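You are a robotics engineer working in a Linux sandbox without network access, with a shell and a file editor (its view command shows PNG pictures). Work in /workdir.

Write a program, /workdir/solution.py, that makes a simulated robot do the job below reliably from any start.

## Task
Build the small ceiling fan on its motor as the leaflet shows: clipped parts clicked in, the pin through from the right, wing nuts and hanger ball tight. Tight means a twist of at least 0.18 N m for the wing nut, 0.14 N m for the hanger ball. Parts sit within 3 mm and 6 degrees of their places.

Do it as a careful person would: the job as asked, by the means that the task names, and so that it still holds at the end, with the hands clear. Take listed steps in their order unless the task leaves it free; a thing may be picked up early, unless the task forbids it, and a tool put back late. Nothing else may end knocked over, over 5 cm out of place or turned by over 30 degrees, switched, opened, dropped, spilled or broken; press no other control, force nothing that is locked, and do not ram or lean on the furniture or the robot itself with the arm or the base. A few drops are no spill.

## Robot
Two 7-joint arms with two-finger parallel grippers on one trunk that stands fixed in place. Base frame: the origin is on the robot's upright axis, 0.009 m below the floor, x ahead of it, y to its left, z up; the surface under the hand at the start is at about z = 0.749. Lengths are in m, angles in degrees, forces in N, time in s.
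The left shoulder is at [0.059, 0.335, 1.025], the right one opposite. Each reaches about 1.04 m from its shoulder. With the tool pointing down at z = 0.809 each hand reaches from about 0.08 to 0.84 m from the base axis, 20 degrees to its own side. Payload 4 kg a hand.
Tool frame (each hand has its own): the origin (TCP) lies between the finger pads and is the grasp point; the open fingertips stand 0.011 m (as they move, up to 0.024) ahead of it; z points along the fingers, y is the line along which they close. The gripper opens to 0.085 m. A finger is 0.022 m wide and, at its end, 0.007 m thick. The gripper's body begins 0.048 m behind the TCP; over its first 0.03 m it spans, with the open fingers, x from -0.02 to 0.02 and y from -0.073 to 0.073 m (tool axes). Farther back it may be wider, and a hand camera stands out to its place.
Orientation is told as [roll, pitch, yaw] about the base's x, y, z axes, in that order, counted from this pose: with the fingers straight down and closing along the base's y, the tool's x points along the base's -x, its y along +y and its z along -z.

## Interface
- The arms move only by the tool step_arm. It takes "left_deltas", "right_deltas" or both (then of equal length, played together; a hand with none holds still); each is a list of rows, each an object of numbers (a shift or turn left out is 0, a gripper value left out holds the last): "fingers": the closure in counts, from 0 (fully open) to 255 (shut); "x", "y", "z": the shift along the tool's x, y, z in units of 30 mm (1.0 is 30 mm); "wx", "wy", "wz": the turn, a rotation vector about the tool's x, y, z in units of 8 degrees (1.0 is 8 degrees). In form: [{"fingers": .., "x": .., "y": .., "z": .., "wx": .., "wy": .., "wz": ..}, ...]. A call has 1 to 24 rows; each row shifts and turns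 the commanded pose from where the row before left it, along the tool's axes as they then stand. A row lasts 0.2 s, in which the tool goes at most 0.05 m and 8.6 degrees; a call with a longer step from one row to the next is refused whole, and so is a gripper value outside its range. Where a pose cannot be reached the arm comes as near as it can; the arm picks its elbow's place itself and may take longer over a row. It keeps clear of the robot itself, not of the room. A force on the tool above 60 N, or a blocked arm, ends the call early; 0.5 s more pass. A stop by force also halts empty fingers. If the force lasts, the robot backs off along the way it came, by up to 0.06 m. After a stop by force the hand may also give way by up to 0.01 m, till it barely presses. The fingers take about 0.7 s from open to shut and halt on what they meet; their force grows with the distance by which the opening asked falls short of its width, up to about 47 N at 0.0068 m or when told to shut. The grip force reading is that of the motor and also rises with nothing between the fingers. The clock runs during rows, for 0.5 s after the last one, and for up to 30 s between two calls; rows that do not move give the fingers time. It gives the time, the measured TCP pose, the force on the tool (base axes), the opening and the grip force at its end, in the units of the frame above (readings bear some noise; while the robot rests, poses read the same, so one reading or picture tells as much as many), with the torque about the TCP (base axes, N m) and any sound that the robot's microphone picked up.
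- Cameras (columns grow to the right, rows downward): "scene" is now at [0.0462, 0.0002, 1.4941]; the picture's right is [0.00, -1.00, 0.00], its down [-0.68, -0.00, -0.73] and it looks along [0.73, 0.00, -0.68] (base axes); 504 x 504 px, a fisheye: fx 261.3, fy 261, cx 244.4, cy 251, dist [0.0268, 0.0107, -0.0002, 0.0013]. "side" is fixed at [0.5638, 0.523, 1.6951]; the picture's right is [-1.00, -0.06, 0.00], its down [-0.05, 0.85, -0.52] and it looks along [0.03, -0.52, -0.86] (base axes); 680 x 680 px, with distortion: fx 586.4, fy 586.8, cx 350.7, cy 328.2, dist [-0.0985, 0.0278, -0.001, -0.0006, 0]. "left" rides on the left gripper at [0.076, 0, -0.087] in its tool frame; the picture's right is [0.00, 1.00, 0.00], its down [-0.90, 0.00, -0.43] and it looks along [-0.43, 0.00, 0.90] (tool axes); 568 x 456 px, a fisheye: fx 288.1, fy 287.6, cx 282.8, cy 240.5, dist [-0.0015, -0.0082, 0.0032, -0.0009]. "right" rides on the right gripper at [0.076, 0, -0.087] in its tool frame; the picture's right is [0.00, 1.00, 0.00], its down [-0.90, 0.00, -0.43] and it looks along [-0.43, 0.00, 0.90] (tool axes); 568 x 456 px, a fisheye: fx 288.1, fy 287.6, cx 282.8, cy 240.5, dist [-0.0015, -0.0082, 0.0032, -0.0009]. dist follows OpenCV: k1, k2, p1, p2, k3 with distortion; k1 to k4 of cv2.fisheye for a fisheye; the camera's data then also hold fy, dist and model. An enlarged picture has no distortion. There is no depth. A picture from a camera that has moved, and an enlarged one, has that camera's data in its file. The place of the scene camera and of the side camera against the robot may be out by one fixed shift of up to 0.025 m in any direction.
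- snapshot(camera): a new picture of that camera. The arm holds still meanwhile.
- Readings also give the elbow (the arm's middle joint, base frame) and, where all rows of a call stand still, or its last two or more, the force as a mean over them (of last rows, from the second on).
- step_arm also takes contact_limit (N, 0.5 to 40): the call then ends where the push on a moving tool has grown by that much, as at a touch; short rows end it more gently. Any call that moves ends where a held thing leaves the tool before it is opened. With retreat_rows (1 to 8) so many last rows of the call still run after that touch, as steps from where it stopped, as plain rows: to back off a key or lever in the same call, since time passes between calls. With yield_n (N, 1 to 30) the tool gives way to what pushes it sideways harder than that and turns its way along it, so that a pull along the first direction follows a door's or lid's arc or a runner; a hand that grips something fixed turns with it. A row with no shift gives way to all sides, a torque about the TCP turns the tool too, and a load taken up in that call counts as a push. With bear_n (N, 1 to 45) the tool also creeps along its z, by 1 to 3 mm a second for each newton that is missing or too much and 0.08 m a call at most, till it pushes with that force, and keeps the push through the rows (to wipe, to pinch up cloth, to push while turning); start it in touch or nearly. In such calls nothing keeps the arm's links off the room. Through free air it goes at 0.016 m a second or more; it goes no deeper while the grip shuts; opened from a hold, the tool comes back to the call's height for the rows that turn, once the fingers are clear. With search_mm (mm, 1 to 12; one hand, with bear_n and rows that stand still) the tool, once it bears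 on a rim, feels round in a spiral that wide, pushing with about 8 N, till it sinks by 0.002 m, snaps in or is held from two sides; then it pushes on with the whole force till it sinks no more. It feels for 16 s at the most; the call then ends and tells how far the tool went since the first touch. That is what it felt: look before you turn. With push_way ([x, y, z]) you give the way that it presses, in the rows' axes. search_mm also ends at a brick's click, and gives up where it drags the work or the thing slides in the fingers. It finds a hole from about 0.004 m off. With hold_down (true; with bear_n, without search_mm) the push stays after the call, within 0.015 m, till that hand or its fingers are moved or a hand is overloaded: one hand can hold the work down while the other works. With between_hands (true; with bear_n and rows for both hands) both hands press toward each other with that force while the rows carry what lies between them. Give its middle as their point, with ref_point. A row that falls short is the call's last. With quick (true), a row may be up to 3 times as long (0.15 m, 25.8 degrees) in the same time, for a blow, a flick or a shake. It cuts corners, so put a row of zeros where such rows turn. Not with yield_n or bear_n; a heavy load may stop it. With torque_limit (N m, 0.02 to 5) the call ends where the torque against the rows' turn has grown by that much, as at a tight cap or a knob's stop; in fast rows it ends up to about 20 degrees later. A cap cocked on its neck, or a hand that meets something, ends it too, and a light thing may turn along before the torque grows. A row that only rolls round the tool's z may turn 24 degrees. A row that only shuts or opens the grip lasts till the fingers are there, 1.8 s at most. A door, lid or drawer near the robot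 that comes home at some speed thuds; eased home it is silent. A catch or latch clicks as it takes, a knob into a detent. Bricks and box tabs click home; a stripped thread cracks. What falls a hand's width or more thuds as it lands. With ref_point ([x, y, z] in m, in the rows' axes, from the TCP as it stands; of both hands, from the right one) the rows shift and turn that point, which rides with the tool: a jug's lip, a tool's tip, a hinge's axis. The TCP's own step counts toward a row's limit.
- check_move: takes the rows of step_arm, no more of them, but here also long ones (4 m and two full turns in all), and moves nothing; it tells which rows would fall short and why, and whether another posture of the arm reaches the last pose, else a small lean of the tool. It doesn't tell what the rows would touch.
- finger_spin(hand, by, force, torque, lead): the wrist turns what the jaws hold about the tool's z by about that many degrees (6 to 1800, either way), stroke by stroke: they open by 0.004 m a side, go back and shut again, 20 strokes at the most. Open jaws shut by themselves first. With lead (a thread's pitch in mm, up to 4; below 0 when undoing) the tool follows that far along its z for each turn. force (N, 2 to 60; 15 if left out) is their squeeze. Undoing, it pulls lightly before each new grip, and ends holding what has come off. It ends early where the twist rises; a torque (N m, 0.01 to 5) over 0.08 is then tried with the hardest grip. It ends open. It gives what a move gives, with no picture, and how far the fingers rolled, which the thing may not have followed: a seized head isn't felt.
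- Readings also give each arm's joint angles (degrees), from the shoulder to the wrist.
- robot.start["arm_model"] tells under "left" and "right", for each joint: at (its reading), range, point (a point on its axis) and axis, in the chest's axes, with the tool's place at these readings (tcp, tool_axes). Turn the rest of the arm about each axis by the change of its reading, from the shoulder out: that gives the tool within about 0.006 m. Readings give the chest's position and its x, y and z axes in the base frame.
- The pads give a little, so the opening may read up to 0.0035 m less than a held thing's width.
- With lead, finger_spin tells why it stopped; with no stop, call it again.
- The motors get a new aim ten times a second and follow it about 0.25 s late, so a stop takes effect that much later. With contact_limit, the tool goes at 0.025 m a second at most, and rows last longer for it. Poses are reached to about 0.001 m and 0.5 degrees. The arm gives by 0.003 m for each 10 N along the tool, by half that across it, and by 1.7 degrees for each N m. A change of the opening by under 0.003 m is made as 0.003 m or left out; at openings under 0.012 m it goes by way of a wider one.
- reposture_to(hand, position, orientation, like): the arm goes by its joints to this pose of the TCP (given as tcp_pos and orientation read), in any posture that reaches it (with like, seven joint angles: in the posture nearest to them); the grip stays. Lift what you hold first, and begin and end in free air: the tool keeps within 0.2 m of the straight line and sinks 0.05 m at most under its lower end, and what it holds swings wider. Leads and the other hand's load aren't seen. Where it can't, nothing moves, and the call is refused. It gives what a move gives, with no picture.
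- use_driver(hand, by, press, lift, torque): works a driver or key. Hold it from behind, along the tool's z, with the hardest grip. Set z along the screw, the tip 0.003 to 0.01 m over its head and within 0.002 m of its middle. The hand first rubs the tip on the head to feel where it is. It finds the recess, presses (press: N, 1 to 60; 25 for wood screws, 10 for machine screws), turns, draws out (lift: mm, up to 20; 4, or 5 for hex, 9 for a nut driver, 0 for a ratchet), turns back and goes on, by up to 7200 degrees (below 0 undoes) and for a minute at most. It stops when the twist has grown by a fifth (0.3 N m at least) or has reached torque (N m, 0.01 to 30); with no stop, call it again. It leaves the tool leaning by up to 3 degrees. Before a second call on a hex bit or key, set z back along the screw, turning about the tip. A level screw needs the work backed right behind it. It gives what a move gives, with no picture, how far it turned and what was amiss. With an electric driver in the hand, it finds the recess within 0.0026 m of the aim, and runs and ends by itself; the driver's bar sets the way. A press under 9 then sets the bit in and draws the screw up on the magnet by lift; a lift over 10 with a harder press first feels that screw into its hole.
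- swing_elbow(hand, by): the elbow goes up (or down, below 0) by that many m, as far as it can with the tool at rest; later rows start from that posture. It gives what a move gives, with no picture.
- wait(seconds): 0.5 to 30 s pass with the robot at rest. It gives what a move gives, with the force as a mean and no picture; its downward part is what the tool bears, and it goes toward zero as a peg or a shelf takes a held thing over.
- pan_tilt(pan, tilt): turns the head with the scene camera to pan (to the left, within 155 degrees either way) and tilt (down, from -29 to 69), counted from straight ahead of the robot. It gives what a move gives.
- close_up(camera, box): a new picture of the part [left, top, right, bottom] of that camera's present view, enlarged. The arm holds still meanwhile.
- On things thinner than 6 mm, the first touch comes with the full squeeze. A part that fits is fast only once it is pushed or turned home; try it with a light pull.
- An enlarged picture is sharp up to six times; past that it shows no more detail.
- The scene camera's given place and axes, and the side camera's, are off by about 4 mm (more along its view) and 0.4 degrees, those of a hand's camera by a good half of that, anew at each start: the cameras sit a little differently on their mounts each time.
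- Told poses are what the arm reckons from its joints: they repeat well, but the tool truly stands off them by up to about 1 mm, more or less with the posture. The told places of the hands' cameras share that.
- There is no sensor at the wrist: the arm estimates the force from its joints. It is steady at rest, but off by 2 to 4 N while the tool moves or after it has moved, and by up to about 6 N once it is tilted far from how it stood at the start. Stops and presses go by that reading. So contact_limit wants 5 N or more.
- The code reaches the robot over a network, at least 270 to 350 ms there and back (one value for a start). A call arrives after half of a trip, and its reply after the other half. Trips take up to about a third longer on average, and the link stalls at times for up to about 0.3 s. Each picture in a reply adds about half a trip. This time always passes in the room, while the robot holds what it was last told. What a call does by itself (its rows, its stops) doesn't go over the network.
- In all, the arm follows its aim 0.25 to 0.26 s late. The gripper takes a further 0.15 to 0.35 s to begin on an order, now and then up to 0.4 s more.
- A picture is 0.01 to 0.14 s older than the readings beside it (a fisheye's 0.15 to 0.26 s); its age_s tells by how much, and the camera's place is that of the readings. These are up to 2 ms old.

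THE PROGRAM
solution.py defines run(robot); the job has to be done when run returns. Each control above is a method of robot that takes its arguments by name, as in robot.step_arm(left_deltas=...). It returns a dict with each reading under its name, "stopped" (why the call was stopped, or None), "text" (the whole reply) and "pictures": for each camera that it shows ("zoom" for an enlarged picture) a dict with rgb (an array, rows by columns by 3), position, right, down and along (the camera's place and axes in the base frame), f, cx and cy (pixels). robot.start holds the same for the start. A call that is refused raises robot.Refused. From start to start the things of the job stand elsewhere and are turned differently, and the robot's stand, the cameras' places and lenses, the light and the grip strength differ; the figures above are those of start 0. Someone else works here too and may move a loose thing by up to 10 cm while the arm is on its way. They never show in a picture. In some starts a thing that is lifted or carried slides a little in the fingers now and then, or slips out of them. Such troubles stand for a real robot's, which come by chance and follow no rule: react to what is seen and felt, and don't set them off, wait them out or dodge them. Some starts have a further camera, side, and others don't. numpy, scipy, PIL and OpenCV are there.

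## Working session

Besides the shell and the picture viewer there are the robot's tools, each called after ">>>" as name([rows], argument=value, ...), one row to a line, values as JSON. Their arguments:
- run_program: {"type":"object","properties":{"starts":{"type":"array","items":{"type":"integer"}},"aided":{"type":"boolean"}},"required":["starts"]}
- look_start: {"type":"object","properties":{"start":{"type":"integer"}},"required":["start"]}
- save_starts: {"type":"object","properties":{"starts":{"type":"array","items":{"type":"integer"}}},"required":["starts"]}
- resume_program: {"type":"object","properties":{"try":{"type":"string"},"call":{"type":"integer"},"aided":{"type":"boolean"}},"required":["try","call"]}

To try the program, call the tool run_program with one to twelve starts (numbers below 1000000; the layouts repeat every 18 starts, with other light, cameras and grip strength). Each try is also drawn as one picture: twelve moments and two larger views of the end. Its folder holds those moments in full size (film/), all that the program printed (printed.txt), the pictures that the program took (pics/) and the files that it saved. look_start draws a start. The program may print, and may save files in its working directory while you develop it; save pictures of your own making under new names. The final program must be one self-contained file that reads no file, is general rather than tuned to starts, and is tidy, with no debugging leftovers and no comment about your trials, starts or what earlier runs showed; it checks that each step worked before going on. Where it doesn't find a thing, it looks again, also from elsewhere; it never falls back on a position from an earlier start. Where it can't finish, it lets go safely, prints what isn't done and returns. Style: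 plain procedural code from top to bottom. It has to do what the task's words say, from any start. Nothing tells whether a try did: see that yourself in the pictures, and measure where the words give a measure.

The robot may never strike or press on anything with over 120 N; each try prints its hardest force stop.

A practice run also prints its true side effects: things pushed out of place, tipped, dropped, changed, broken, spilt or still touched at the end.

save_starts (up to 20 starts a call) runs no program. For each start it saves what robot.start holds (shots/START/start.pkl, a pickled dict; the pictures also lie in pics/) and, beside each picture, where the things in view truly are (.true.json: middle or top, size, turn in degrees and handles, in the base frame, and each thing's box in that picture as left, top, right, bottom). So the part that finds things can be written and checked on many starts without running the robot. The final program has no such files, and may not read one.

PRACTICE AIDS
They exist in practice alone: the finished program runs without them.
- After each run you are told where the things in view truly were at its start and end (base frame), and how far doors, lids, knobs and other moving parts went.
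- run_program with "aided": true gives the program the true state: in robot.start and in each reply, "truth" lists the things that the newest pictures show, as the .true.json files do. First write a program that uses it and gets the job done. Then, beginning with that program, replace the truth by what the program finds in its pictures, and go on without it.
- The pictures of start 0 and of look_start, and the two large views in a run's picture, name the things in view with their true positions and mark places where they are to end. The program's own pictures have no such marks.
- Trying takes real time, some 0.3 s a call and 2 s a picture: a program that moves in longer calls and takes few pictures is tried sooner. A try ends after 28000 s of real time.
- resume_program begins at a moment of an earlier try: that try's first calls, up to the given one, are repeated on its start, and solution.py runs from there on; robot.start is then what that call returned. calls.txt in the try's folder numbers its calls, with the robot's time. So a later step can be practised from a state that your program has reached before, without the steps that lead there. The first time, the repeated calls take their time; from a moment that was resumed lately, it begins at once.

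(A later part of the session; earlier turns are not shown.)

View /workdir/my/a.png

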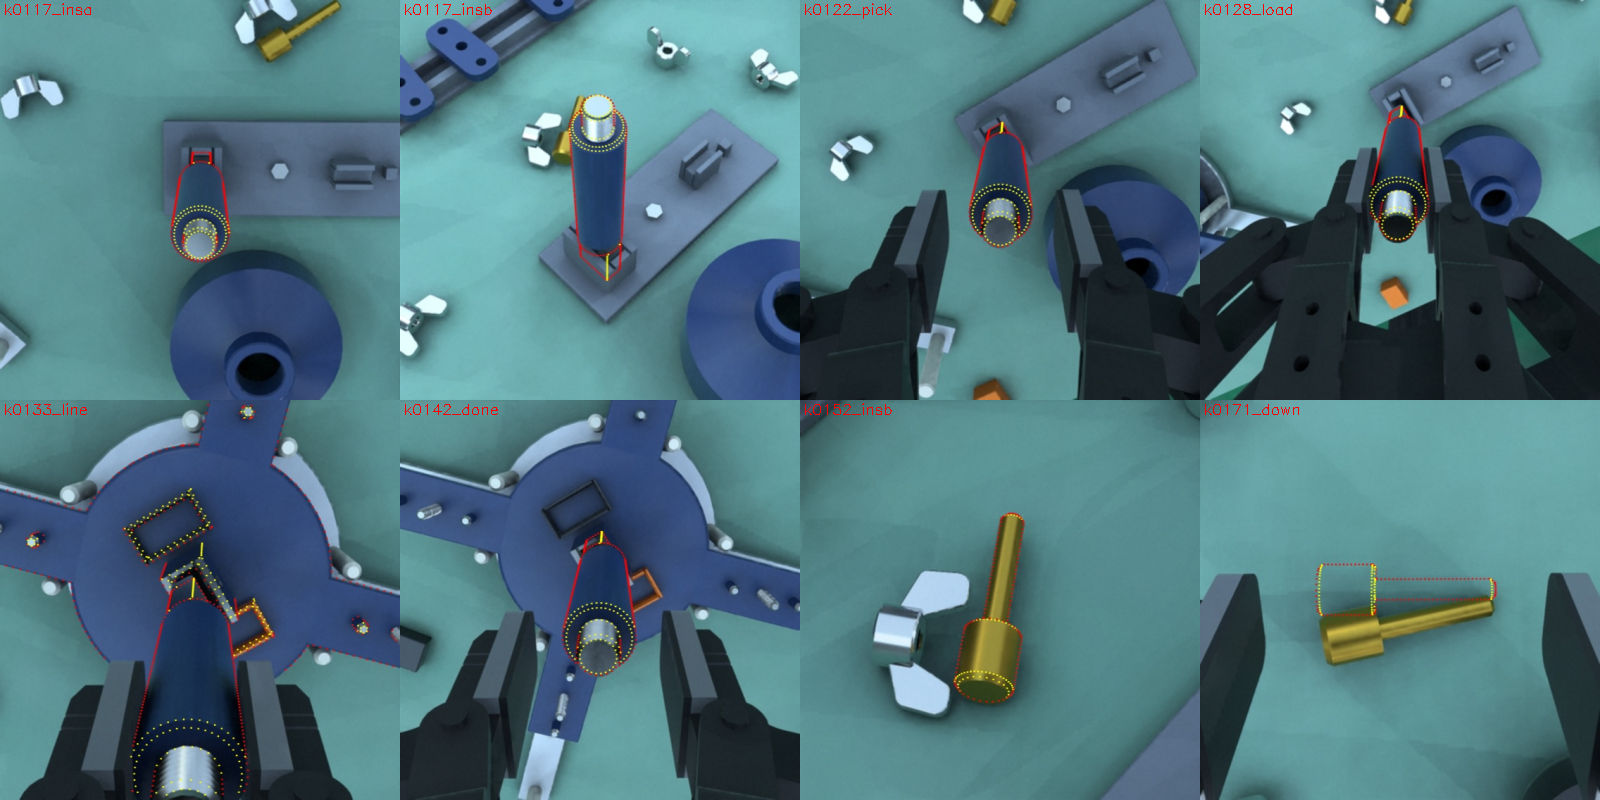

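```bash
cd /workdir/dev && wc -l p*.py x_dev.py dv.py ed.py && cat p1_core.py p2_shapes.py
```

```text
  236 p1_core.py
   90 p2_shapes.py
  171 p3_models.py
  140 p4_fit.py
  190 p5_see.py
  248 p6_move.py
  135 p7_plan.py
  265 p8_act.py
   59 x_dev.py
   81 dv.py
   27 ed.py
 1642 total
"""Builds the small ceiling fan in the order of its leaflet.

Lengths are in mm and angles in degrees. A pose is a 4 x 4 matrix in the base frame.
"""
import warnings

import cv2
import numpy as np
from scipy import ndimage
from scipy.spatial.transform import Rotation

X, Y, Z = np.eye(3)
HANDS = ("right", "left")
STATE = {}


class Failed(Exception):
    """A step did not work out; it may be tried again."""


# ---------------------------------------------------------------- poses

def second(pair):
    return pair[1]


def unit(v):
    return v / np.maximum(np.linalg.norm(v, axis=-1, keepdims=True), 1e-12)


def wrap(angle):
    return (angle + 180.0) % 360.0 - 180.0


def heading(v):
    return np.degrees(np.arctan2(v[..., 1], v[..., 0]))


def between(a, b):
    return np.degrees(np.arccos(np.clip(np.sum(unit(a) * unit(b), -1), -1, 1)))


def shift(x=0.0, y=0.0, z=0.0):
    pose = np.eye(4)
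    pose[:3, 3] = x, y, z
    return pose


def turn(vector):
    pose = np.eye(4)
    pose[:3, :3] = cv2.Rodrigues(np.radians(np.asarray(vector, float)))[0]
    return pose


def turn_of(pose):
    return Rotation.from_matrix(pose[:3, :3]).as_rotvec(degrees=True)


def inverse(pose):
    return np.linalg.inv(pose)


def moved(pose, points):
    return np.asarray(points, float) @ pose[:3, :3].T + pose[:3, 3]


def swing(a, b):
    """The shortest turn that takes direction a to direction b."""
    axis = np.cross(a, b)
    return unit(axis if np.linalg.norm(axis) > 1e-9 else np.cross(a, [0.6, 0.64, 0.48])) * between(a, b)


def gap(a, b):
    return np.linalg.norm(a[:3, 3] - b[:3, 3]), np.linalg.norm(turn_of(inverse(a) @ b))


# ---------------------------------------------------------------- the arms

DOWN = np.diag([-1.0, 1.0, -1.0, 1.0])
UPPER_ARM, FOREARM, HAND = 421.0, 314.3, 309.5


def call(name, **arguments):
    reply = getattr(STATE["robot"], name)(**arguments)
    if "left_tcp_pos" in reply:
        STATE["reading"] = reply
    STATE["heard"] = STATE.get("heard", "") + reply.get("heard", "")
    return reply


def read(hand, name):
    return np.array(STATE["reading"][f"{hand}_{name}"], float)


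def other(hand):
    return "left" if hand == "right" else "right"


def tool(hand):
    pose = shift(*1000 * read(hand, "tcp_pos"))
    pose[:3, :3] = Rotation.from_euler("xyz", read(hand, "orientation"), degrees=True).as_matrix()
    return pose @ DOWN


def opening(hand):
    return 1000 * float(read(hand, "grip_width"))


def fingertip(width):
    """How far the fingertips stand ahead of the TCP at this opening."""
    return np.sqrt(57.15 ** 2 - (width / 2 - 5.5) ** 2) - 32.9


def shoulder(hand):
    start = STATE["start"]
    point = np.array(start["arm_model"][hand]["point"][1]) @ np.array(start["chest axes"])
    return 1000 * (point + start["chest position"])


def posture(hand, poses):
    """With the elbow up: the arm's stretch, the wrist's three angles and the elbow's place."""
    along, across = poses[..., :3, 2], poses[..., :3, 1]
    wrist = poses[..., :3, 3] - HAND * along - shoulder(hand)
    stretch = np.linalg.norm(wrist, axis=-1)
    hinge = unit(np.cross(Z, wrist))
    cosine = np.clip((UPPER_ARM ** 2 + stretch ** 2 - FOREARM ** 2) / (2 * UPPER_ARM * stretch), -1, 1)[..., None]
    elbow = UPPER_ARM * (cosine * unit(wrist) + np.sqrt(1 - cosine ** 2) * np.cross(unit(wrist), hinge))
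    forearm = unit(wrist - elbow)
    bend_axis = unit(np.cross(forearm, along))

    def about(a, b, axis):
        return np.degrees(np.arctan2(np.sum(np.cross(a, b) * axis, -1), np.sum(a * b, -1)))

    return (stretch, about(hinge, bend_axis, forearm), between(forearm, along),
            about(bend_axis, -across, -along), elbow + shoulder(hand))


def strain(hand, poses):
    """0 for an easy pose, more near the joints' ends or across the trunk, infinite out of reach."""
    stretch, roll, bend, twist, elbow = posture(hand, poses)
    inward = heading(elbow - shoulder(hand)) * (1 if hand == "right" else -1)
    shares = np.array([(stretch - 690) / 40, (340 - stretch) / 60, (bend - 98) / 15, (35 - bend) / 20,
                       (abs(roll) - 110) / 45, (abs(twist) - 135) / 33, (inward - 38) / 16])
    return np.where(shares.max(0) > 1, np.inf, np.sum(np.maximum(shares, 0) ** 2, 0))


def line(start, goal, pace=45.0):
    """Poses on the straight way to the goal, no more than one row apart."""
    distance, angle = gap(start, goal)
    count = int(max(distance / pace, angle / 8.3)) + 1
    return [shift(*(goal - start)[:3, 3] * t) @ start @ turn(turn_of(inverse(start) @ goal) * t)
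            for t in np.arange(1, count + 1) / count]


def to_polar(hand, pose, twist):
    """A pose as the wrist's bearing and range from the shoulder, the height, two leans and the roll."""
    wrist = moved(pose, -HAND * Z) - shoulder(hand)
    local = turn(-Z * heading(wrist)) @ pose
    lean = swing(-Z, local[:3, 2])
    roll = heading((turn(-lean) @ local)[:3, 0])
    return np.array([heading(wrist), np.hypot(*wrist[:2]), pose[2, 3], *lean[:2], twist + wrap(roll - twist)])


def from_polar(hand, values):
    """The reverse, drawn in toward the shoulder where the arm would be too short."""
    bearing, span, height, lean_x, lean_y, roll = values
    pose = turn([lean_x, lean_y, 0]) @ turn(Z * (roll + 180)) @ DOWN
    rise = height - HAND * pose[2, 2] - shoulder(hand)[2]
    wrist = shift(min(span, np.sqrt(732 ** 2 - rise ** 2)), 0, rise)
    return shift(*shoulder(hand)) @ turn(Z * bearing) @ wrist @ pose @ shift(0, 0, HAND)


def within_reach(hand, pose):
    return from_polar(hand, to_polar(hand, pose, 0))


def rows_along(start, path):
    rows = []
    for before, after in zip([start] + path[:-1], path):
        change = inverse(before) @ after
        values = [*change[:3, 3] / 30, *turn_of(change) / 8]
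        rows.append(dict(zip(("x", "y", "z", "wx", "wy", "wz"), map(float, values))))
    return rows


def step(hand, rows, **options):
    return call("step_arm", **{f"{hand}_deltas": rows}, **options)


def follow(hand, path, **options):
    rows = rows_along(tool(hand), path)
    for first in range(0, len(rows), 24):
        reply = step(hand, rows[first:first + 24], **options)
        if reply["stopped"]:
            break
    return reply


def glide(hand, waypoints, tolerance, pace=45.0):
    """Goes through free air by way of these poses."""
    path = [pose for start, end in zip([tool(hand)] + waypoints, waypoints) for pose in line(start, end, pace)]
    if stopped := follow(hand, path)["stopped"]:
        raise Failed(stopped)
    if max(gap(tool(hand), path[-1])) > tolerance:
        note("short", gap(tool(hand), path[-1]), read(hand, "joint angles"), posture(hand, path[-1])[:4])
        raise Failed("the arm fell short")


def reach(hand, goal, tolerance=0.35):
    """Goes straight to a pose nearby and makes up for what the arm falls short."""
    for _ in range(3):
        distance, angle = gap(tool(hand), goal)
        if distance > tolerance or angle > 2 * tolerance:
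            glide(hand, [goal], 4, 15)


def jaws(width):
    return {"fingers": float(np.interp(width, [0, 24.8, 52.1, 85.3], [255, 180, 100, 0]))}


def fingers(hand, width):
    return step(hand, [jaws(width)])


def reposture(hand, goal):
    """Goes to the pose by the joints, to end with the elbow up."""
    stretch, roll, bend, twist, elbow = posture(hand, goal)
    side = 1 if hand == "right" else -1
    upper = elbow - shoulder(hand)
    fold = between(upper, goal[:3, 3] - HAND * goal[:3, 2] - elbow)
    like = [side * heading(upper), between(Z, upper), 0, fold, -side * roll, bend, side * twist]
    with warnings.catch_warnings():
        warnings.simplefilter("ignore")
        angles = Rotation.from_matrix((goal @ DOWN)[:3, :3]).as_euler("xyz", degrees=True)
    return call("reposture_to", hand=hand, position=(goal[:3, 3] / 1000).tolist(),
                orientation=angles.tolist(), like=[float(v) for v in like])


# ---------------------------------------------------------------- shapes

def loft(rings, caps=True):
    """The triangles, facing outward, of the solid through these rings of points."""
    rings = np.array(rings, float)
    if caps:
        rings = np.concatenate([rings[:1] * 0 + rings[0].mean(0), rings, rings[:1] * 0 + rings[-1].mean(0)])
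    a, d = rings[:-1], rings[1:]
    b, c = np.roll(a, -1, 1), np.roll(d, -1, 1)
    faces = np.concatenate([np.stack([a, b, c], 2), np.stack([a, c, d], 2)]).reshape(-1, 3, 3)
    faces = faces[np.linalg.norm(np.cross(faces[:, 1] - faces[:, 0], faces[:, 2] - faces[:, 0]), axis=1) > 1e-6]
    return faces if np.linalg.det(faces).sum() > 0 else faces[:, ::-1]


def circle(radius, count=24):
    angles = np.arange(count) * 2 * np.pi / count
    return radius * np.c_[np.cos(angles), np.sin(angles)]


def oblong(length, width, radius=0.0, steps=3):
    angles = np.radians([90 * quarter + a for quarter in range(4)
                         for a in (np.linspace(0.01, 89.99, steps) if radius else [45])])
    ways = np.c_[np.cos(angles), np.sin(angles)]
    return np.sign(ways) * [length / 2 - radius, width / 2 - radius] + radius * ways


def level(outline, z):
    return np.c_[outline, np.full(len(outline), z)]


def prism(outline, low, high):
    return loft([level(outline, low), level(outline, high)])


def box(x0, x1, y0, y1, z0, z1):
    return prism([(x0, y0), (x1, y0), (x1, y1), (x0, y1)], z0, z1)


def rounded_box(length, width, height, radius):
    return loft([level(oblong(length - 2 * inset, width - 2 * inset, radius - 0.9 * inset), z)
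                 for inset, z in [(radius, -height / 2), (0.3 * radius, 0.3 * radius - height / 2),
                                  (0, radius - height / 2), (0, height / 2 - radius),
                                  (0.3 * radius, height / 2 - 0.3 * radius), (radius, height / 2)]])


def lathe(profile, count=24):
    """A solid of revolution from (radius, z) pairs; a profile that ends where it began leaves a hole."""
    return loft([level(circle(r, count), z) for r, z in profile], caps=profile[0] != profile[-1])


def cloud_on(faces, spacing):
    """Points all over the triangles, about this far apart."""
    points = []
    for face in faces:
        count = int(1.5 * np.linalg.norm(face - np.roll(face, 1, 0), axis=1).max() / spacing) + 1
        i, j = np.triu_indices(count + 1)
        points.append(np.c_[i, j - i, count - j] @ face / count)
    points = np.concatenate([faces.reshape(-1, 3), *points])
    return points[np.unique(np.round(points / spacing) @ [1, 2e3, 4e6], return_index=True)[1]]


def shape(sharp=(), smooth=(), holes=(), spacing=1.0):
    """A model for fitting: its triangles, and points on its edges with the normals on either side.

    Smooth solids show only their outline. Holes are (x, z, radius, facing) circles on flat faces.
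    """
    edges = []
    for number, faces in enumerate([*sharp, *smooth]):
        normals = unit(np.cross(faces[:, 1] - faces[:, 0], faces[:, 2] - faces[:, 0]))
        open_edges = {}
        for face, keys, normal in zip(faces, np.round(faces, 5).tolist(), normals):
            for i in range(3):
                twin = open_edges.pop((*keys[i - 1], *keys[i]), None)
                if twin is None:
                    open_edges[(*keys[i], *keys[i - 1])] = normal
                elif twin @ normal < 0.9999:
                    edges.append((face[i], face[i - 1], normal, twin, number < len(sharp) and twin @ normal < 0.85))
    for x, z, radius, facing in holes:
        rim = level(circle(radius, 20) + [x, 0], z)
        edges += [(a, b, facing * Z, facing * Z, True) for a, b in zip(rim, np.roll(rim, 1, 0))]
    starts, ends, left, right, crease = map(np.array, zip(*edges))
    counts = np.maximum(np.round(np.linalg.norm(ends - starts, axis=1) / spacing), 1).astype(int)
    edge = np.repeat(np.arange(len(counts)), counts)
    share = np.concatenate([(np.arange(n) + 0.5) / n for n in counts])[:, None]
    faces = np.concatenate([*sharp, *smooth])
    return {"faces": faces, "cloud": cloud_on(faces, 1.6 * spacing), "ways": unit(ends - starts)[edge],
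            "points": starts[edge] + share * (ends - starts)[edge],
            "left": left[edge], "right": right[edge], "crease": crease[edge]}
```

```bash
cd /workdir/dev && cat p3_models.py p4_fit.py
```

```text
# ---------------------------------------------------------------- the motor, its jig and the parts

MOTOR_HEIGHT, STUD_HEIGHT, DOWEL_PITCH = 53.0, 20.8, 17.5
ARMS = [turn(Z * angle) @ shift(86) for angle in (45, -45, 135, -135)]
ROD_STAND = shift(-35, -245, 6)


def socket(x, length, width, height, wall):
    steps = [(0, 0), (0, height), (wall, height), (2 * wall, height - 0.7 * wall), (2 * wall, 0), (0, 0)]
    return loft([level(oblong(length - inset, width - inset) + [x, 0], z) for inset, z in steps], caps=False)


def motor_shape():
    """The origin is the middle of the motor's top, with the black clip toward +x."""
    pegs = [moved(arm @ shift(x), lathe([(2.5, 0.1), (2.5, height - 1.5), (1.5, height)], 12))
            for arm in ARMS for x, height in ((-DOWEL_PITCH, 10.4), (0, STUD_HEIGHT), (DOWEL_PITCH, 10.4))]
    sockets = [socket(0, 27.2, 17.1, 32, 3.4), socket(-26, 16.8, 30.8, 6, 2), socket(26, 16.8, 30.8, 6, 2)]
    irons = [moved(arm @ shift(-10.2, 0, -3), rounded_box(74, 29.8, 6, 0.8)) for arm in ARMS]
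    housing = lathe([(54.6, -18), (54.6, -2.2), (53.9, -0.7), (52.4, 0.05)], 48)
    return shape(sockets + pegs, irons + [housing], spacing=1.5)


def jig_shape():
    """The cradle and the racks that are bolted down round it; the origin is on the bench under the motor."""
    def post(x, y, radius, height):
        return prism(circle(radius, 8) + [x, y], 0, height)

    spoke = [box(-30, 114, -10, 10, 0, 4), post(57, 0, 4, 8), post(102, 0, 4.5, 52),
             post(-27, 19.4, 4, 50), post(-27, -19.4, 4, 50)]
    cradle = [moved(arm, solid) for arm in ARMS for solid in spoke] + [lathe([(66, 0), (66, 5), (56, 5), (56, 36)])]
    blade_rack = [box(-182, 142, 252, 277, 0, 4), box(-182, 142, 376, 397, 0, 4)]
    for x in (-155, -65, 25, 115):
        blade_rack += [box(x - 12, x + 12, 245, 285, 0, 16), post(x, 387, 5, 15)]
    blade_rack += [post(x, y, 4, 8) for x in (-110, 70) for y in (265, 387)]
    clamp_rack = [box(103, 137, -430, -218, 0, 4), box(108, 114, -430, -218, 0, 14), box(126, 132, -430, -218, 0, 14)]
    rod_stand = [box(-60, -10, -361, -225, 0, 4), box(-49, -21, -254, -236, 0, 30), post(-35, -286, 4, 8),
                 box(-43, -27, -324, -306, 0, 22), box(-38, -32, -341, -335, 0, 12)]
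    return shape(cradle + blade_rack + clamp_rack + rod_stand, spacing=2)


def three_holes(thickness):
    return [(x, z, 2.95 if x else 3.35, facing) for x in (-DOWEL_PITCH, 0, DOWEL_PITCH)
            for z, facing in ((0, -1), (thickness, 1))]


def blade_shape():
    stations = [(-26, 22, 0), (31.6, 22, 0), (53, 27.7, 4.5), (74, 31.8, 9), (105, 35.6, 9), (130, 36.9, 9),
                (143, 36.55, 9), (154, 32.3, 9), (161.6, 23.1, 9), (164.1, 11.3, 9)]
    rings = [moved(shift(x, 0, 2.45) @ turn(X * twist) @ turn(Y * 90), level(oblong(4.9, 2 * half), 0))
             for x, half, twist in stations]
    return shape([loft(rings)], holes=three_holes(4.9), spacing=1.5)


def nut_shape():
    wing = [(6.6, 3.4), (14.8, 6.7), (15.6, 15.2), (13.9, 17.3), (9.3, 17.3), (5.1, 8.6)]
    return shape([lathe([(2.85, 0), (6.7, 0), (6.4, 8.05), (2.85, 8.05), (2.85, 0)]),
                  *(loft([[(x, side * y, z) for y, z in wing] for x in (-1.8, 1.8)]) for side in (1, -1))])


def block_shape(height, radius):
    return shape(smooth=[moved(shift(0, 0, height / 2), rounded_box(12.2, 26, height, radius))])


def turned_shape(*profile):
    return shape([lathe([*profile, profile[0]], 36)], spacing=2)


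def rod_shape():
    tube = [(9.3, 28), (10.4, 29), (10.4, 112.3), (9.3, 113.3), (5.8, 113.3), (5.8, 123.8), (4.8, 124.8)]
    return shape([lathe(tube), box(-9.5, 9.5, -4.5, 4.5, 0, 28)], spacing=1.5)


def pin_shape():
    profile = [(5.5, -14), (6.3, -13.2), (6.3, -0.6), (5.7, 0), (2.6, 0), (2.6, 29), (1.8, 30)]
    return shape([moved(turn(Y * 90), lathe(profile))])


def grips(anchor, width, leans, depths, spins=(0,), cost=0.0, seats=True, corners=True, skew=0):
    """Grips that close along the anchor's y, leaning about it, with the fingertips so deep past it.

    With corners, the anchor may also lie near a corner of the pads. Only grips that seat may fit the part.
    """
    return [{"pose": turn(Z * spin) @ anchor @ turn(Z * skew) @ turn(Y * lean) @ turn(Z * flip) @ DOWN
             @ shift(side * (11 - depth), 0, depth - fingertip(width)),
             "width": width, "span": width + abs(skew) / 2, "seats": seats, "cost": cost + 4 / depth + 0.3 * abs(side)}
            for spin in spins for lean in leans for flip in (0, 180) for depth in depths
            for side in ((0, -1, 1) if corners else (0,))]


def part(model, colour, count, rests, holds, perch=0.0):
    """Rests are the turns in which the part can lie; perch is how high above the bench it mostly does."""
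    corners = model["faces"].reshape(-1, 3)
    middle = (corners.min(0) + corners.max(0)) / 2
    poses = [turn(rest) @ shift(*-middle) for rest in rests]
    return {"model": model, "colour": colour, "count": count, "perch": perch, "middle": middle,
            "radius": np.linalg.norm(corners - middle, axis=1).max(),
            "grips": {key: np.array([hold[key] for hold in holds]) for key in holds[0]},
            "rests": [shift(0, 0, -moved(pose, corners)[:, 2].min()) @ pose for pose in poses]}


def span(limit, pitch=10):
    return range(-limit, limit + 1, pitch)


def end_grips(height):
    """Grips by the top and the bottom of a lying part, good only for laying it elsewhere."""
    return grips(shift(0, 0, height / 2) @ turn(Y * -90) @ turn(Z * 90), height, span(50), (4,), (0, 180),
                 cost=1.5, seats=False)


MOTOR, JIG = motor_shape(), jig_shape()
LEAFLET = shape([loft([[(0, y, 0), (220, y, 0), (150, y, 260)] for y in (-210, 210)])], spacing=6)
UPRIGHT, LYING, INVERTED = Y * 0, Y * 90, Y * 180
PARTS = {
    "blade": part(
        blade_shape(), "wood", 4, [X * -6], perch=8,
        holds=[hold for x in (17, 0, -14) for hold in grips(shift(x, 0, 4.5), 44, span(50), (3, 8), cost=(17 - x) / 40)]
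        + grips(shift(128, 0, 4.5) @ turn(X * 9), 74, span(50), (3,), cost=1, seats=False)
        + [hold for skew in (-24, -12, 12, 24) for hold in grips(shift(8, 0, 4.5), 44, span(50), (3,),
                                                                 cost=abs(skew) / 5, seats=False, skew=skew)]),
    "yoke cover": part(
        turned_shape((44.55, 0), (44.55, 30), (17.05, 44.2), (17.05, 55.3), (11.25, 55.3), (11.25, 42), (41.5, 28),
                     (41.5, 0)), "blue", 1, [UPRIGHT],
        grips(shift(0, 0, 52), 34, span(40), (5,), range(0, 180, 15), corners=False)),
    "canopy": part(
        turned_shape((11.6, 0), (22, 0), (43.9, 13.55), (48.05, 33.75), (45, 33.75), (41.6, 15.8), (21.7, 3),
                     (11.6, 3)), "blue", 1, [UPRIGHT],
        grips(shift(0, 45.8, 30) @ turn(X * -11), 4, span(20), (10,), range(0, 360, 15), corners=False)),
    "downrod": part(
        rod_shape(), "blue", 1, [LYING], grips(shift(0, 0, 98), 21, span(30), (14,), range(0, 180, 30), corners=False)),
    "clamp": part(
        shape([prism(oblong(49.8, 22, 8, 5), 0, 6)], holes=three_holes(6)), "blue", 4, [UPRIGHT], perch=14,
        holds=grips(shift(0, 0, 5.5), 22, span(40, 5), (3, 4.5))
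        + grips(shift(0, 0, 5.5) @ turn(Z * 90), 50, span(40, 5), (3, 4.5), cost=0.5)),
    "hanger ball": part(
        turned_shape((6.35, 0), (11.9, 0), (17.4, 5), (20, 12.2), (20, 24), (6.35, 24)), "black", 1, [UPRIGHT],
        grips(shift(0, 0, 18), 40, span(30), (8,), range(0, 180, 15), corners=False)),
    "capacitor": part(
        block_shape(21.9, 0.9), "black", 1, [LYING, UPRIGHT],
        grips(shift(0, 0, 17), 26, span(130), (3, 8)) + end_grips(21.9)),
    "terminal block": part(
        block_shape(19.05, 1.2), "orange", 1, [LYING, UPRIGHT],
        grips(shift(0, 0, 16), 26, span(130), (3, 8)) + end_grips(19.05)),
    "pin": part(
        pin_shape(), "brass", 1, [UPRIGHT], grips(shift(-7), 12.6, span(60), (3.5, 5))
        + grips(shift(14), 5.2, span(40), (3.5,), cost=2, seats=False)
        + grips(shift(8) @ turn(Z * 90), 44, span(40), (3.5,), cost=3, seats=False)),
    "wing nut": part(
        nut_shape(), "steel", 4, [LYING, UPRIGHT], grips(shift(0, 0, 14), 31, span(150), (3.8, 5.5, 9)) + end_grips(17.3)),
}


def gripper_boxes(width):
    """One half (y > 0) of the gripper in the tool frame, as rows of x0, x1, y0, y1, z0, z1."""
    pad, tip = width / 2, fingertip(width)
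    return np.array([(-11, 11, pad, pad + 7.3, tip - 38, tip), (-9, 9, pad, pad + 12.5, tip - 38, tip - 6.5),
                     (-14, 14, pad, pad + 20, tip - 45, tip - 28), (-19.5, 19.5, pad, pad + 30, -50, tip - 38),
                     (-20, 20, 0, 64 + pad / 4.5, -80, -48), (-55, 20, 0, 19, -118, -80),
                     (-38, 38, 0, 64, -100, -78), (-40, 100, 0, 24, -118, -78), (-46, 82, 0, 46, -340, -100)])


def gripper_solid(width):
    return np.concatenate([box(x0, x1, side * y0, side * y1, z0, z1)
                           for x0, x1, y0, y1, z0, z1 in gripper_boxes(width)[:5] for side in (1, -1)])


def gripper_points(width, count=2):
    return np.array([(x, side * y, z) for x0, x1, y0, y1, z0, z1 in gripper_boxes(width) for side in (1, -1)
                     for x in np.linspace(x0, x1, count) for y in (y0, y1) for z in np.linspace(z0, z1, count)])


# ---------------------------------------------------------------- fitting models to pictures

def view_of(picture, correction=np.eye(4)):
    told = shift(*1000 * picture["position"])
    told[:3, :3] = Rotation.from_matrix(np.c_[picture["right"], picture["down"], picture["along"]]).as_matrix()
    return {"told": told, "pose": told @ correction, "f": picture["f"], "gripper": [],
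            "centre": np.array([picture["cx"], picture["cy"]]) - 0.5,
            "rgb": cv2.GaussianBlur(picture["rgb"].astype(np.float32), (0, 0), 0.8)}


def project(view, points):
    local = moved(inverse(view["pose"]), points)
    return view["centre"] + view["f"] * local[..., :2] / np.maximum(local[..., 2:], 1.0)


def in_picture(view, pixels, border=4):
    return np.all((pixels > border) & (pixels < np.array(view["rgb"].shape[1::-1]) - 1 - border), -1)


def sample(image, pixels):
    pixels = pixels.astype(np.float32)
    return cv2.remap(image, pixels[..., 0], pixels[..., 1], cv2.INTER_LINEAR, borderMode=cv2.BORDER_REPLICATE)


def hidden(eye, points, faces):
    """Which points have one of the triangles between them and the eye."""
    rays, faces = points - eye, faces - eye
    axis = unit(rays.sum(0))
    across = np.array([np.cross(axis, X + Y), np.cross(axis, X - Y)]).T
    seen, spots = (v @ across / np.maximum(v @ axis, 1)[..., None] for v in (rays, faces))
    faces = faces[np.all((spots.min(1) < seen.max(0, initial=-9)) & (spots.max(1) > seen.min(0, initial=9)), 1)]
    sides = np.cross(faces, np.roll(faces, -1, 1))
    depth = np.sum(sides[:, 0] * faces[:, 2], 1)
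    sides, depth = sides[depth < -1e-6], depth[depth < -1e-6]
    a, b, c = (rays @ sides[:, i].T for i in range(3))
    return np.any((a <= 0) & (b <= 0) & (c <= 0) & (a + b + c < 1.0002 * depth), 1)


def seen_edges(model, pose, view, blockers=(), most=700):
    """The numbers of the model's edge points that show in the view, and which of them are outline."""
    back = inverse(pose)
    eye = moved(back, view["pose"][:3, 3])
    left, right = (np.sum(model[side] * (eye - model["points"]), 1) > 0 for side in ("left", "right"))
    shown = np.flatnonzero((left != right) | (model["crease"] & left))
    shown = shown[in_picture(view, project(view, moved(pose, model["points"][shown])))]
    shown = shown[::len(shown) // (2 * most) + 1]
    for faces in [model["faces"], *(moved(back, blocker) for blocker in (*view["gripper"], *blockers))]:
        shown = shown[~hidden(eye, model["points"][shown], faces)]
    return shown, (left != right)[shown]


def find_edges(model, pose, view, reach, blockers):
    """Searches the picture across each seen edge point for steps in colour."""
    shown, outline = seen_edges(model, pose, view, blockers)
    if len(shown) < 8:
        return None
    points = moved(pose, model["points"][shown])
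    scale = view["f"] / np.median(moved(inverse(view["pose"]), points)[:, 2])
    pixels = project(view, points)
    along = unit(project(view, points + 0.1 * model["ways"][shown] @ pose[:3, :3].T) - pixels)
    across = along[:, ::-1] * [1, -1]
    half = int(reach * scale) + 3
    lines = pixels[:, None] + across[:, None] * np.arange(-half - 2, half + 3)[:, None]
    colours = sum(sample(view["rgb"], lines + along[:, None] * side) for side in (-2, 0, 2)) / 3
    rise = colours[:, 2:] - colours[:, :-2]
    rise = np.linalg.norm(rise - 0.55 * rise.mean(2, keepdims=True), axis=2)
    before, peak, after = rise[:, :-2], rise[:, 1:-1], rise[:, 2:]
    places = np.arange(-half, half + 1) + 0.5 * (after - before) / np.maximum(2 * peak - before - after, 1e-3)
    strength = (peak >= before) * (peak > after) * peak ** 2 / (peak ** 2 + 60) * (peak / (peak + 15)) ** 0.5
    return {"view": view, "points": model["points"][shown], "pixels": pixels, "across": across, "scale": scale,
            "places": places, "strength": strength, "outline": outline}


def edge_errors(edges, pose, spread):
    """For each edge point: the way (mm) to its likeliest step, its weight, and how a shift would move it."""
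    view, points = edges["view"], moved(pose, edges["points"])
    offsets = np.sum((project(view, points) - edges["pixels"]) * edges["across"], 1)
    errors = (edges["places"] - offsets[:, None]) / edges["scale"]
    weights = edges["strength"] * np.exp(-0.5 * np.minimum((errors / max(spread, 1.2 / edges["scale"])) ** 2, 60))
    best = np.arange(len(points)), weights.argmax(1)
    local = moved(inverse(view["pose"]), points)
    slopes = np.c_[edges["across"], -np.sum(edges["across"] * local[:, :2], 1) / local[:, 2]]
    slopes = slopes * view["f"] / local[:, 2:] / edges["scale"] @ view["pose"][:3, :3].T
    return errors[best], weights[best], slopes, points


def fit(model, guess, views, slack, reach=3.0, axes=np.eye(4), blockers=()):
    """The pose near the guess at which the model's edges meet the pictures', and their support (0 to 1).

    Slack tells how far the guess may be off: three shifts and three turns along the given axes.
    """
    axes = axes[:3, :3]
    stiffness = np.diag(1 / np.r_[slack[:3], np.radians(slack[3:])] ** 2)
    pose, change = guess.copy(), np.zeros(6)
    for spread in np.geomspace(reach / 1.5, 0.2, 4):
        found = [edges for view in views if (edges := find_edges(model, pose, view, 2.2 * spread, blockers))]
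        if not found:
            return guess, 0.0
        for narrowing in (1, 1, 1, 0.8, 0.8, 0.65):
            errors, weights, slopes, points = map(np.concatenate, zip(*(
                edge_errors(edges, pose, spread * narrowing) for edges in found)))
            rates = np.c_[slopes @ axes, np.cross(points - pose[:3, 3], slopes) @ axes]
            weighted = rates.T * weights / (0.6 + 2 * spread) ** 2
            delta = np.linalg.solve(weighted @ rates + stiffness, weighted @ errors - stiffness @ change)
            change += delta
            pose[:3, :3] = turn(np.degrees(axes @ delta[3:]))[:3, :3] @ pose[:3, :3]
            pose[:3, 3] += axes @ delta[:3]
    outline = np.concatenate([edges["outline"] for edges in found])
    return pose, np.average(weights, weights=0.3 + outline)


def calibrate(views, motor):
    """The motor's pose and the camera's offset from its told place that suit all the views best."""
    correction, motor = np.eye(4), motor.copy()
    slack = np.r_[3, 3, 5, np.radians([0.4] * 3), 50, 50, 50, np.radians([0.15, 0.15, 10]), [0.35] * 3 * len(views)]
    change = np.zeros(len(slack))
    for spread in np.geomspace(5, 0.22, 28):
        normal, pull, support = np.diag(slack ** -2), -change * slack ** -2, []
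        for number, view in enumerate(views):
            own = slice(12 + 3 * number, 15 + 3 * number)
            view["pose"], pose = view["told"] @ correction, shift(*change[own]) @ motor
            edges = find_edges(MOTOR, pose, view, 2.2 * spread, ())
            if edges is None:
                return motor, correction, 0.0
            errors, weights, slopes, points = edge_errors(edges, pose, spread)
            axes, rates = view["pose"][:3, :3], np.zeros((len(errors), len(slack)))
            rates[:, :6] = -np.c_[slopes @ axes, np.cross(points - view["pose"][:3, 3], slopes) @ axes]
            rates[:, 6:12] = np.c_[slopes, np.cross(points - pose[:3, 3], slopes)]
            rates[:, own] = slopes
            weighted = rates.T * weights / (0.6 + 2 * spread) ** 2
            normal, pull = normal + weighted @ rates, pull + weighted @ errors
            support.append(weights.mean())
        delta = np.linalg.solve(normal, pull)
        change += delta
        correction = correction @ shift(*delta[:3]) @ turn(np.degrees(delta[3:6]))
        motor[:3, :3] = turn(np.degrees(delta[9:12]))[:3, :3] @ motor[:3, :3]
        motor[:3, 3] += delta[6:9]
    return motor, correction, min(support)
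```

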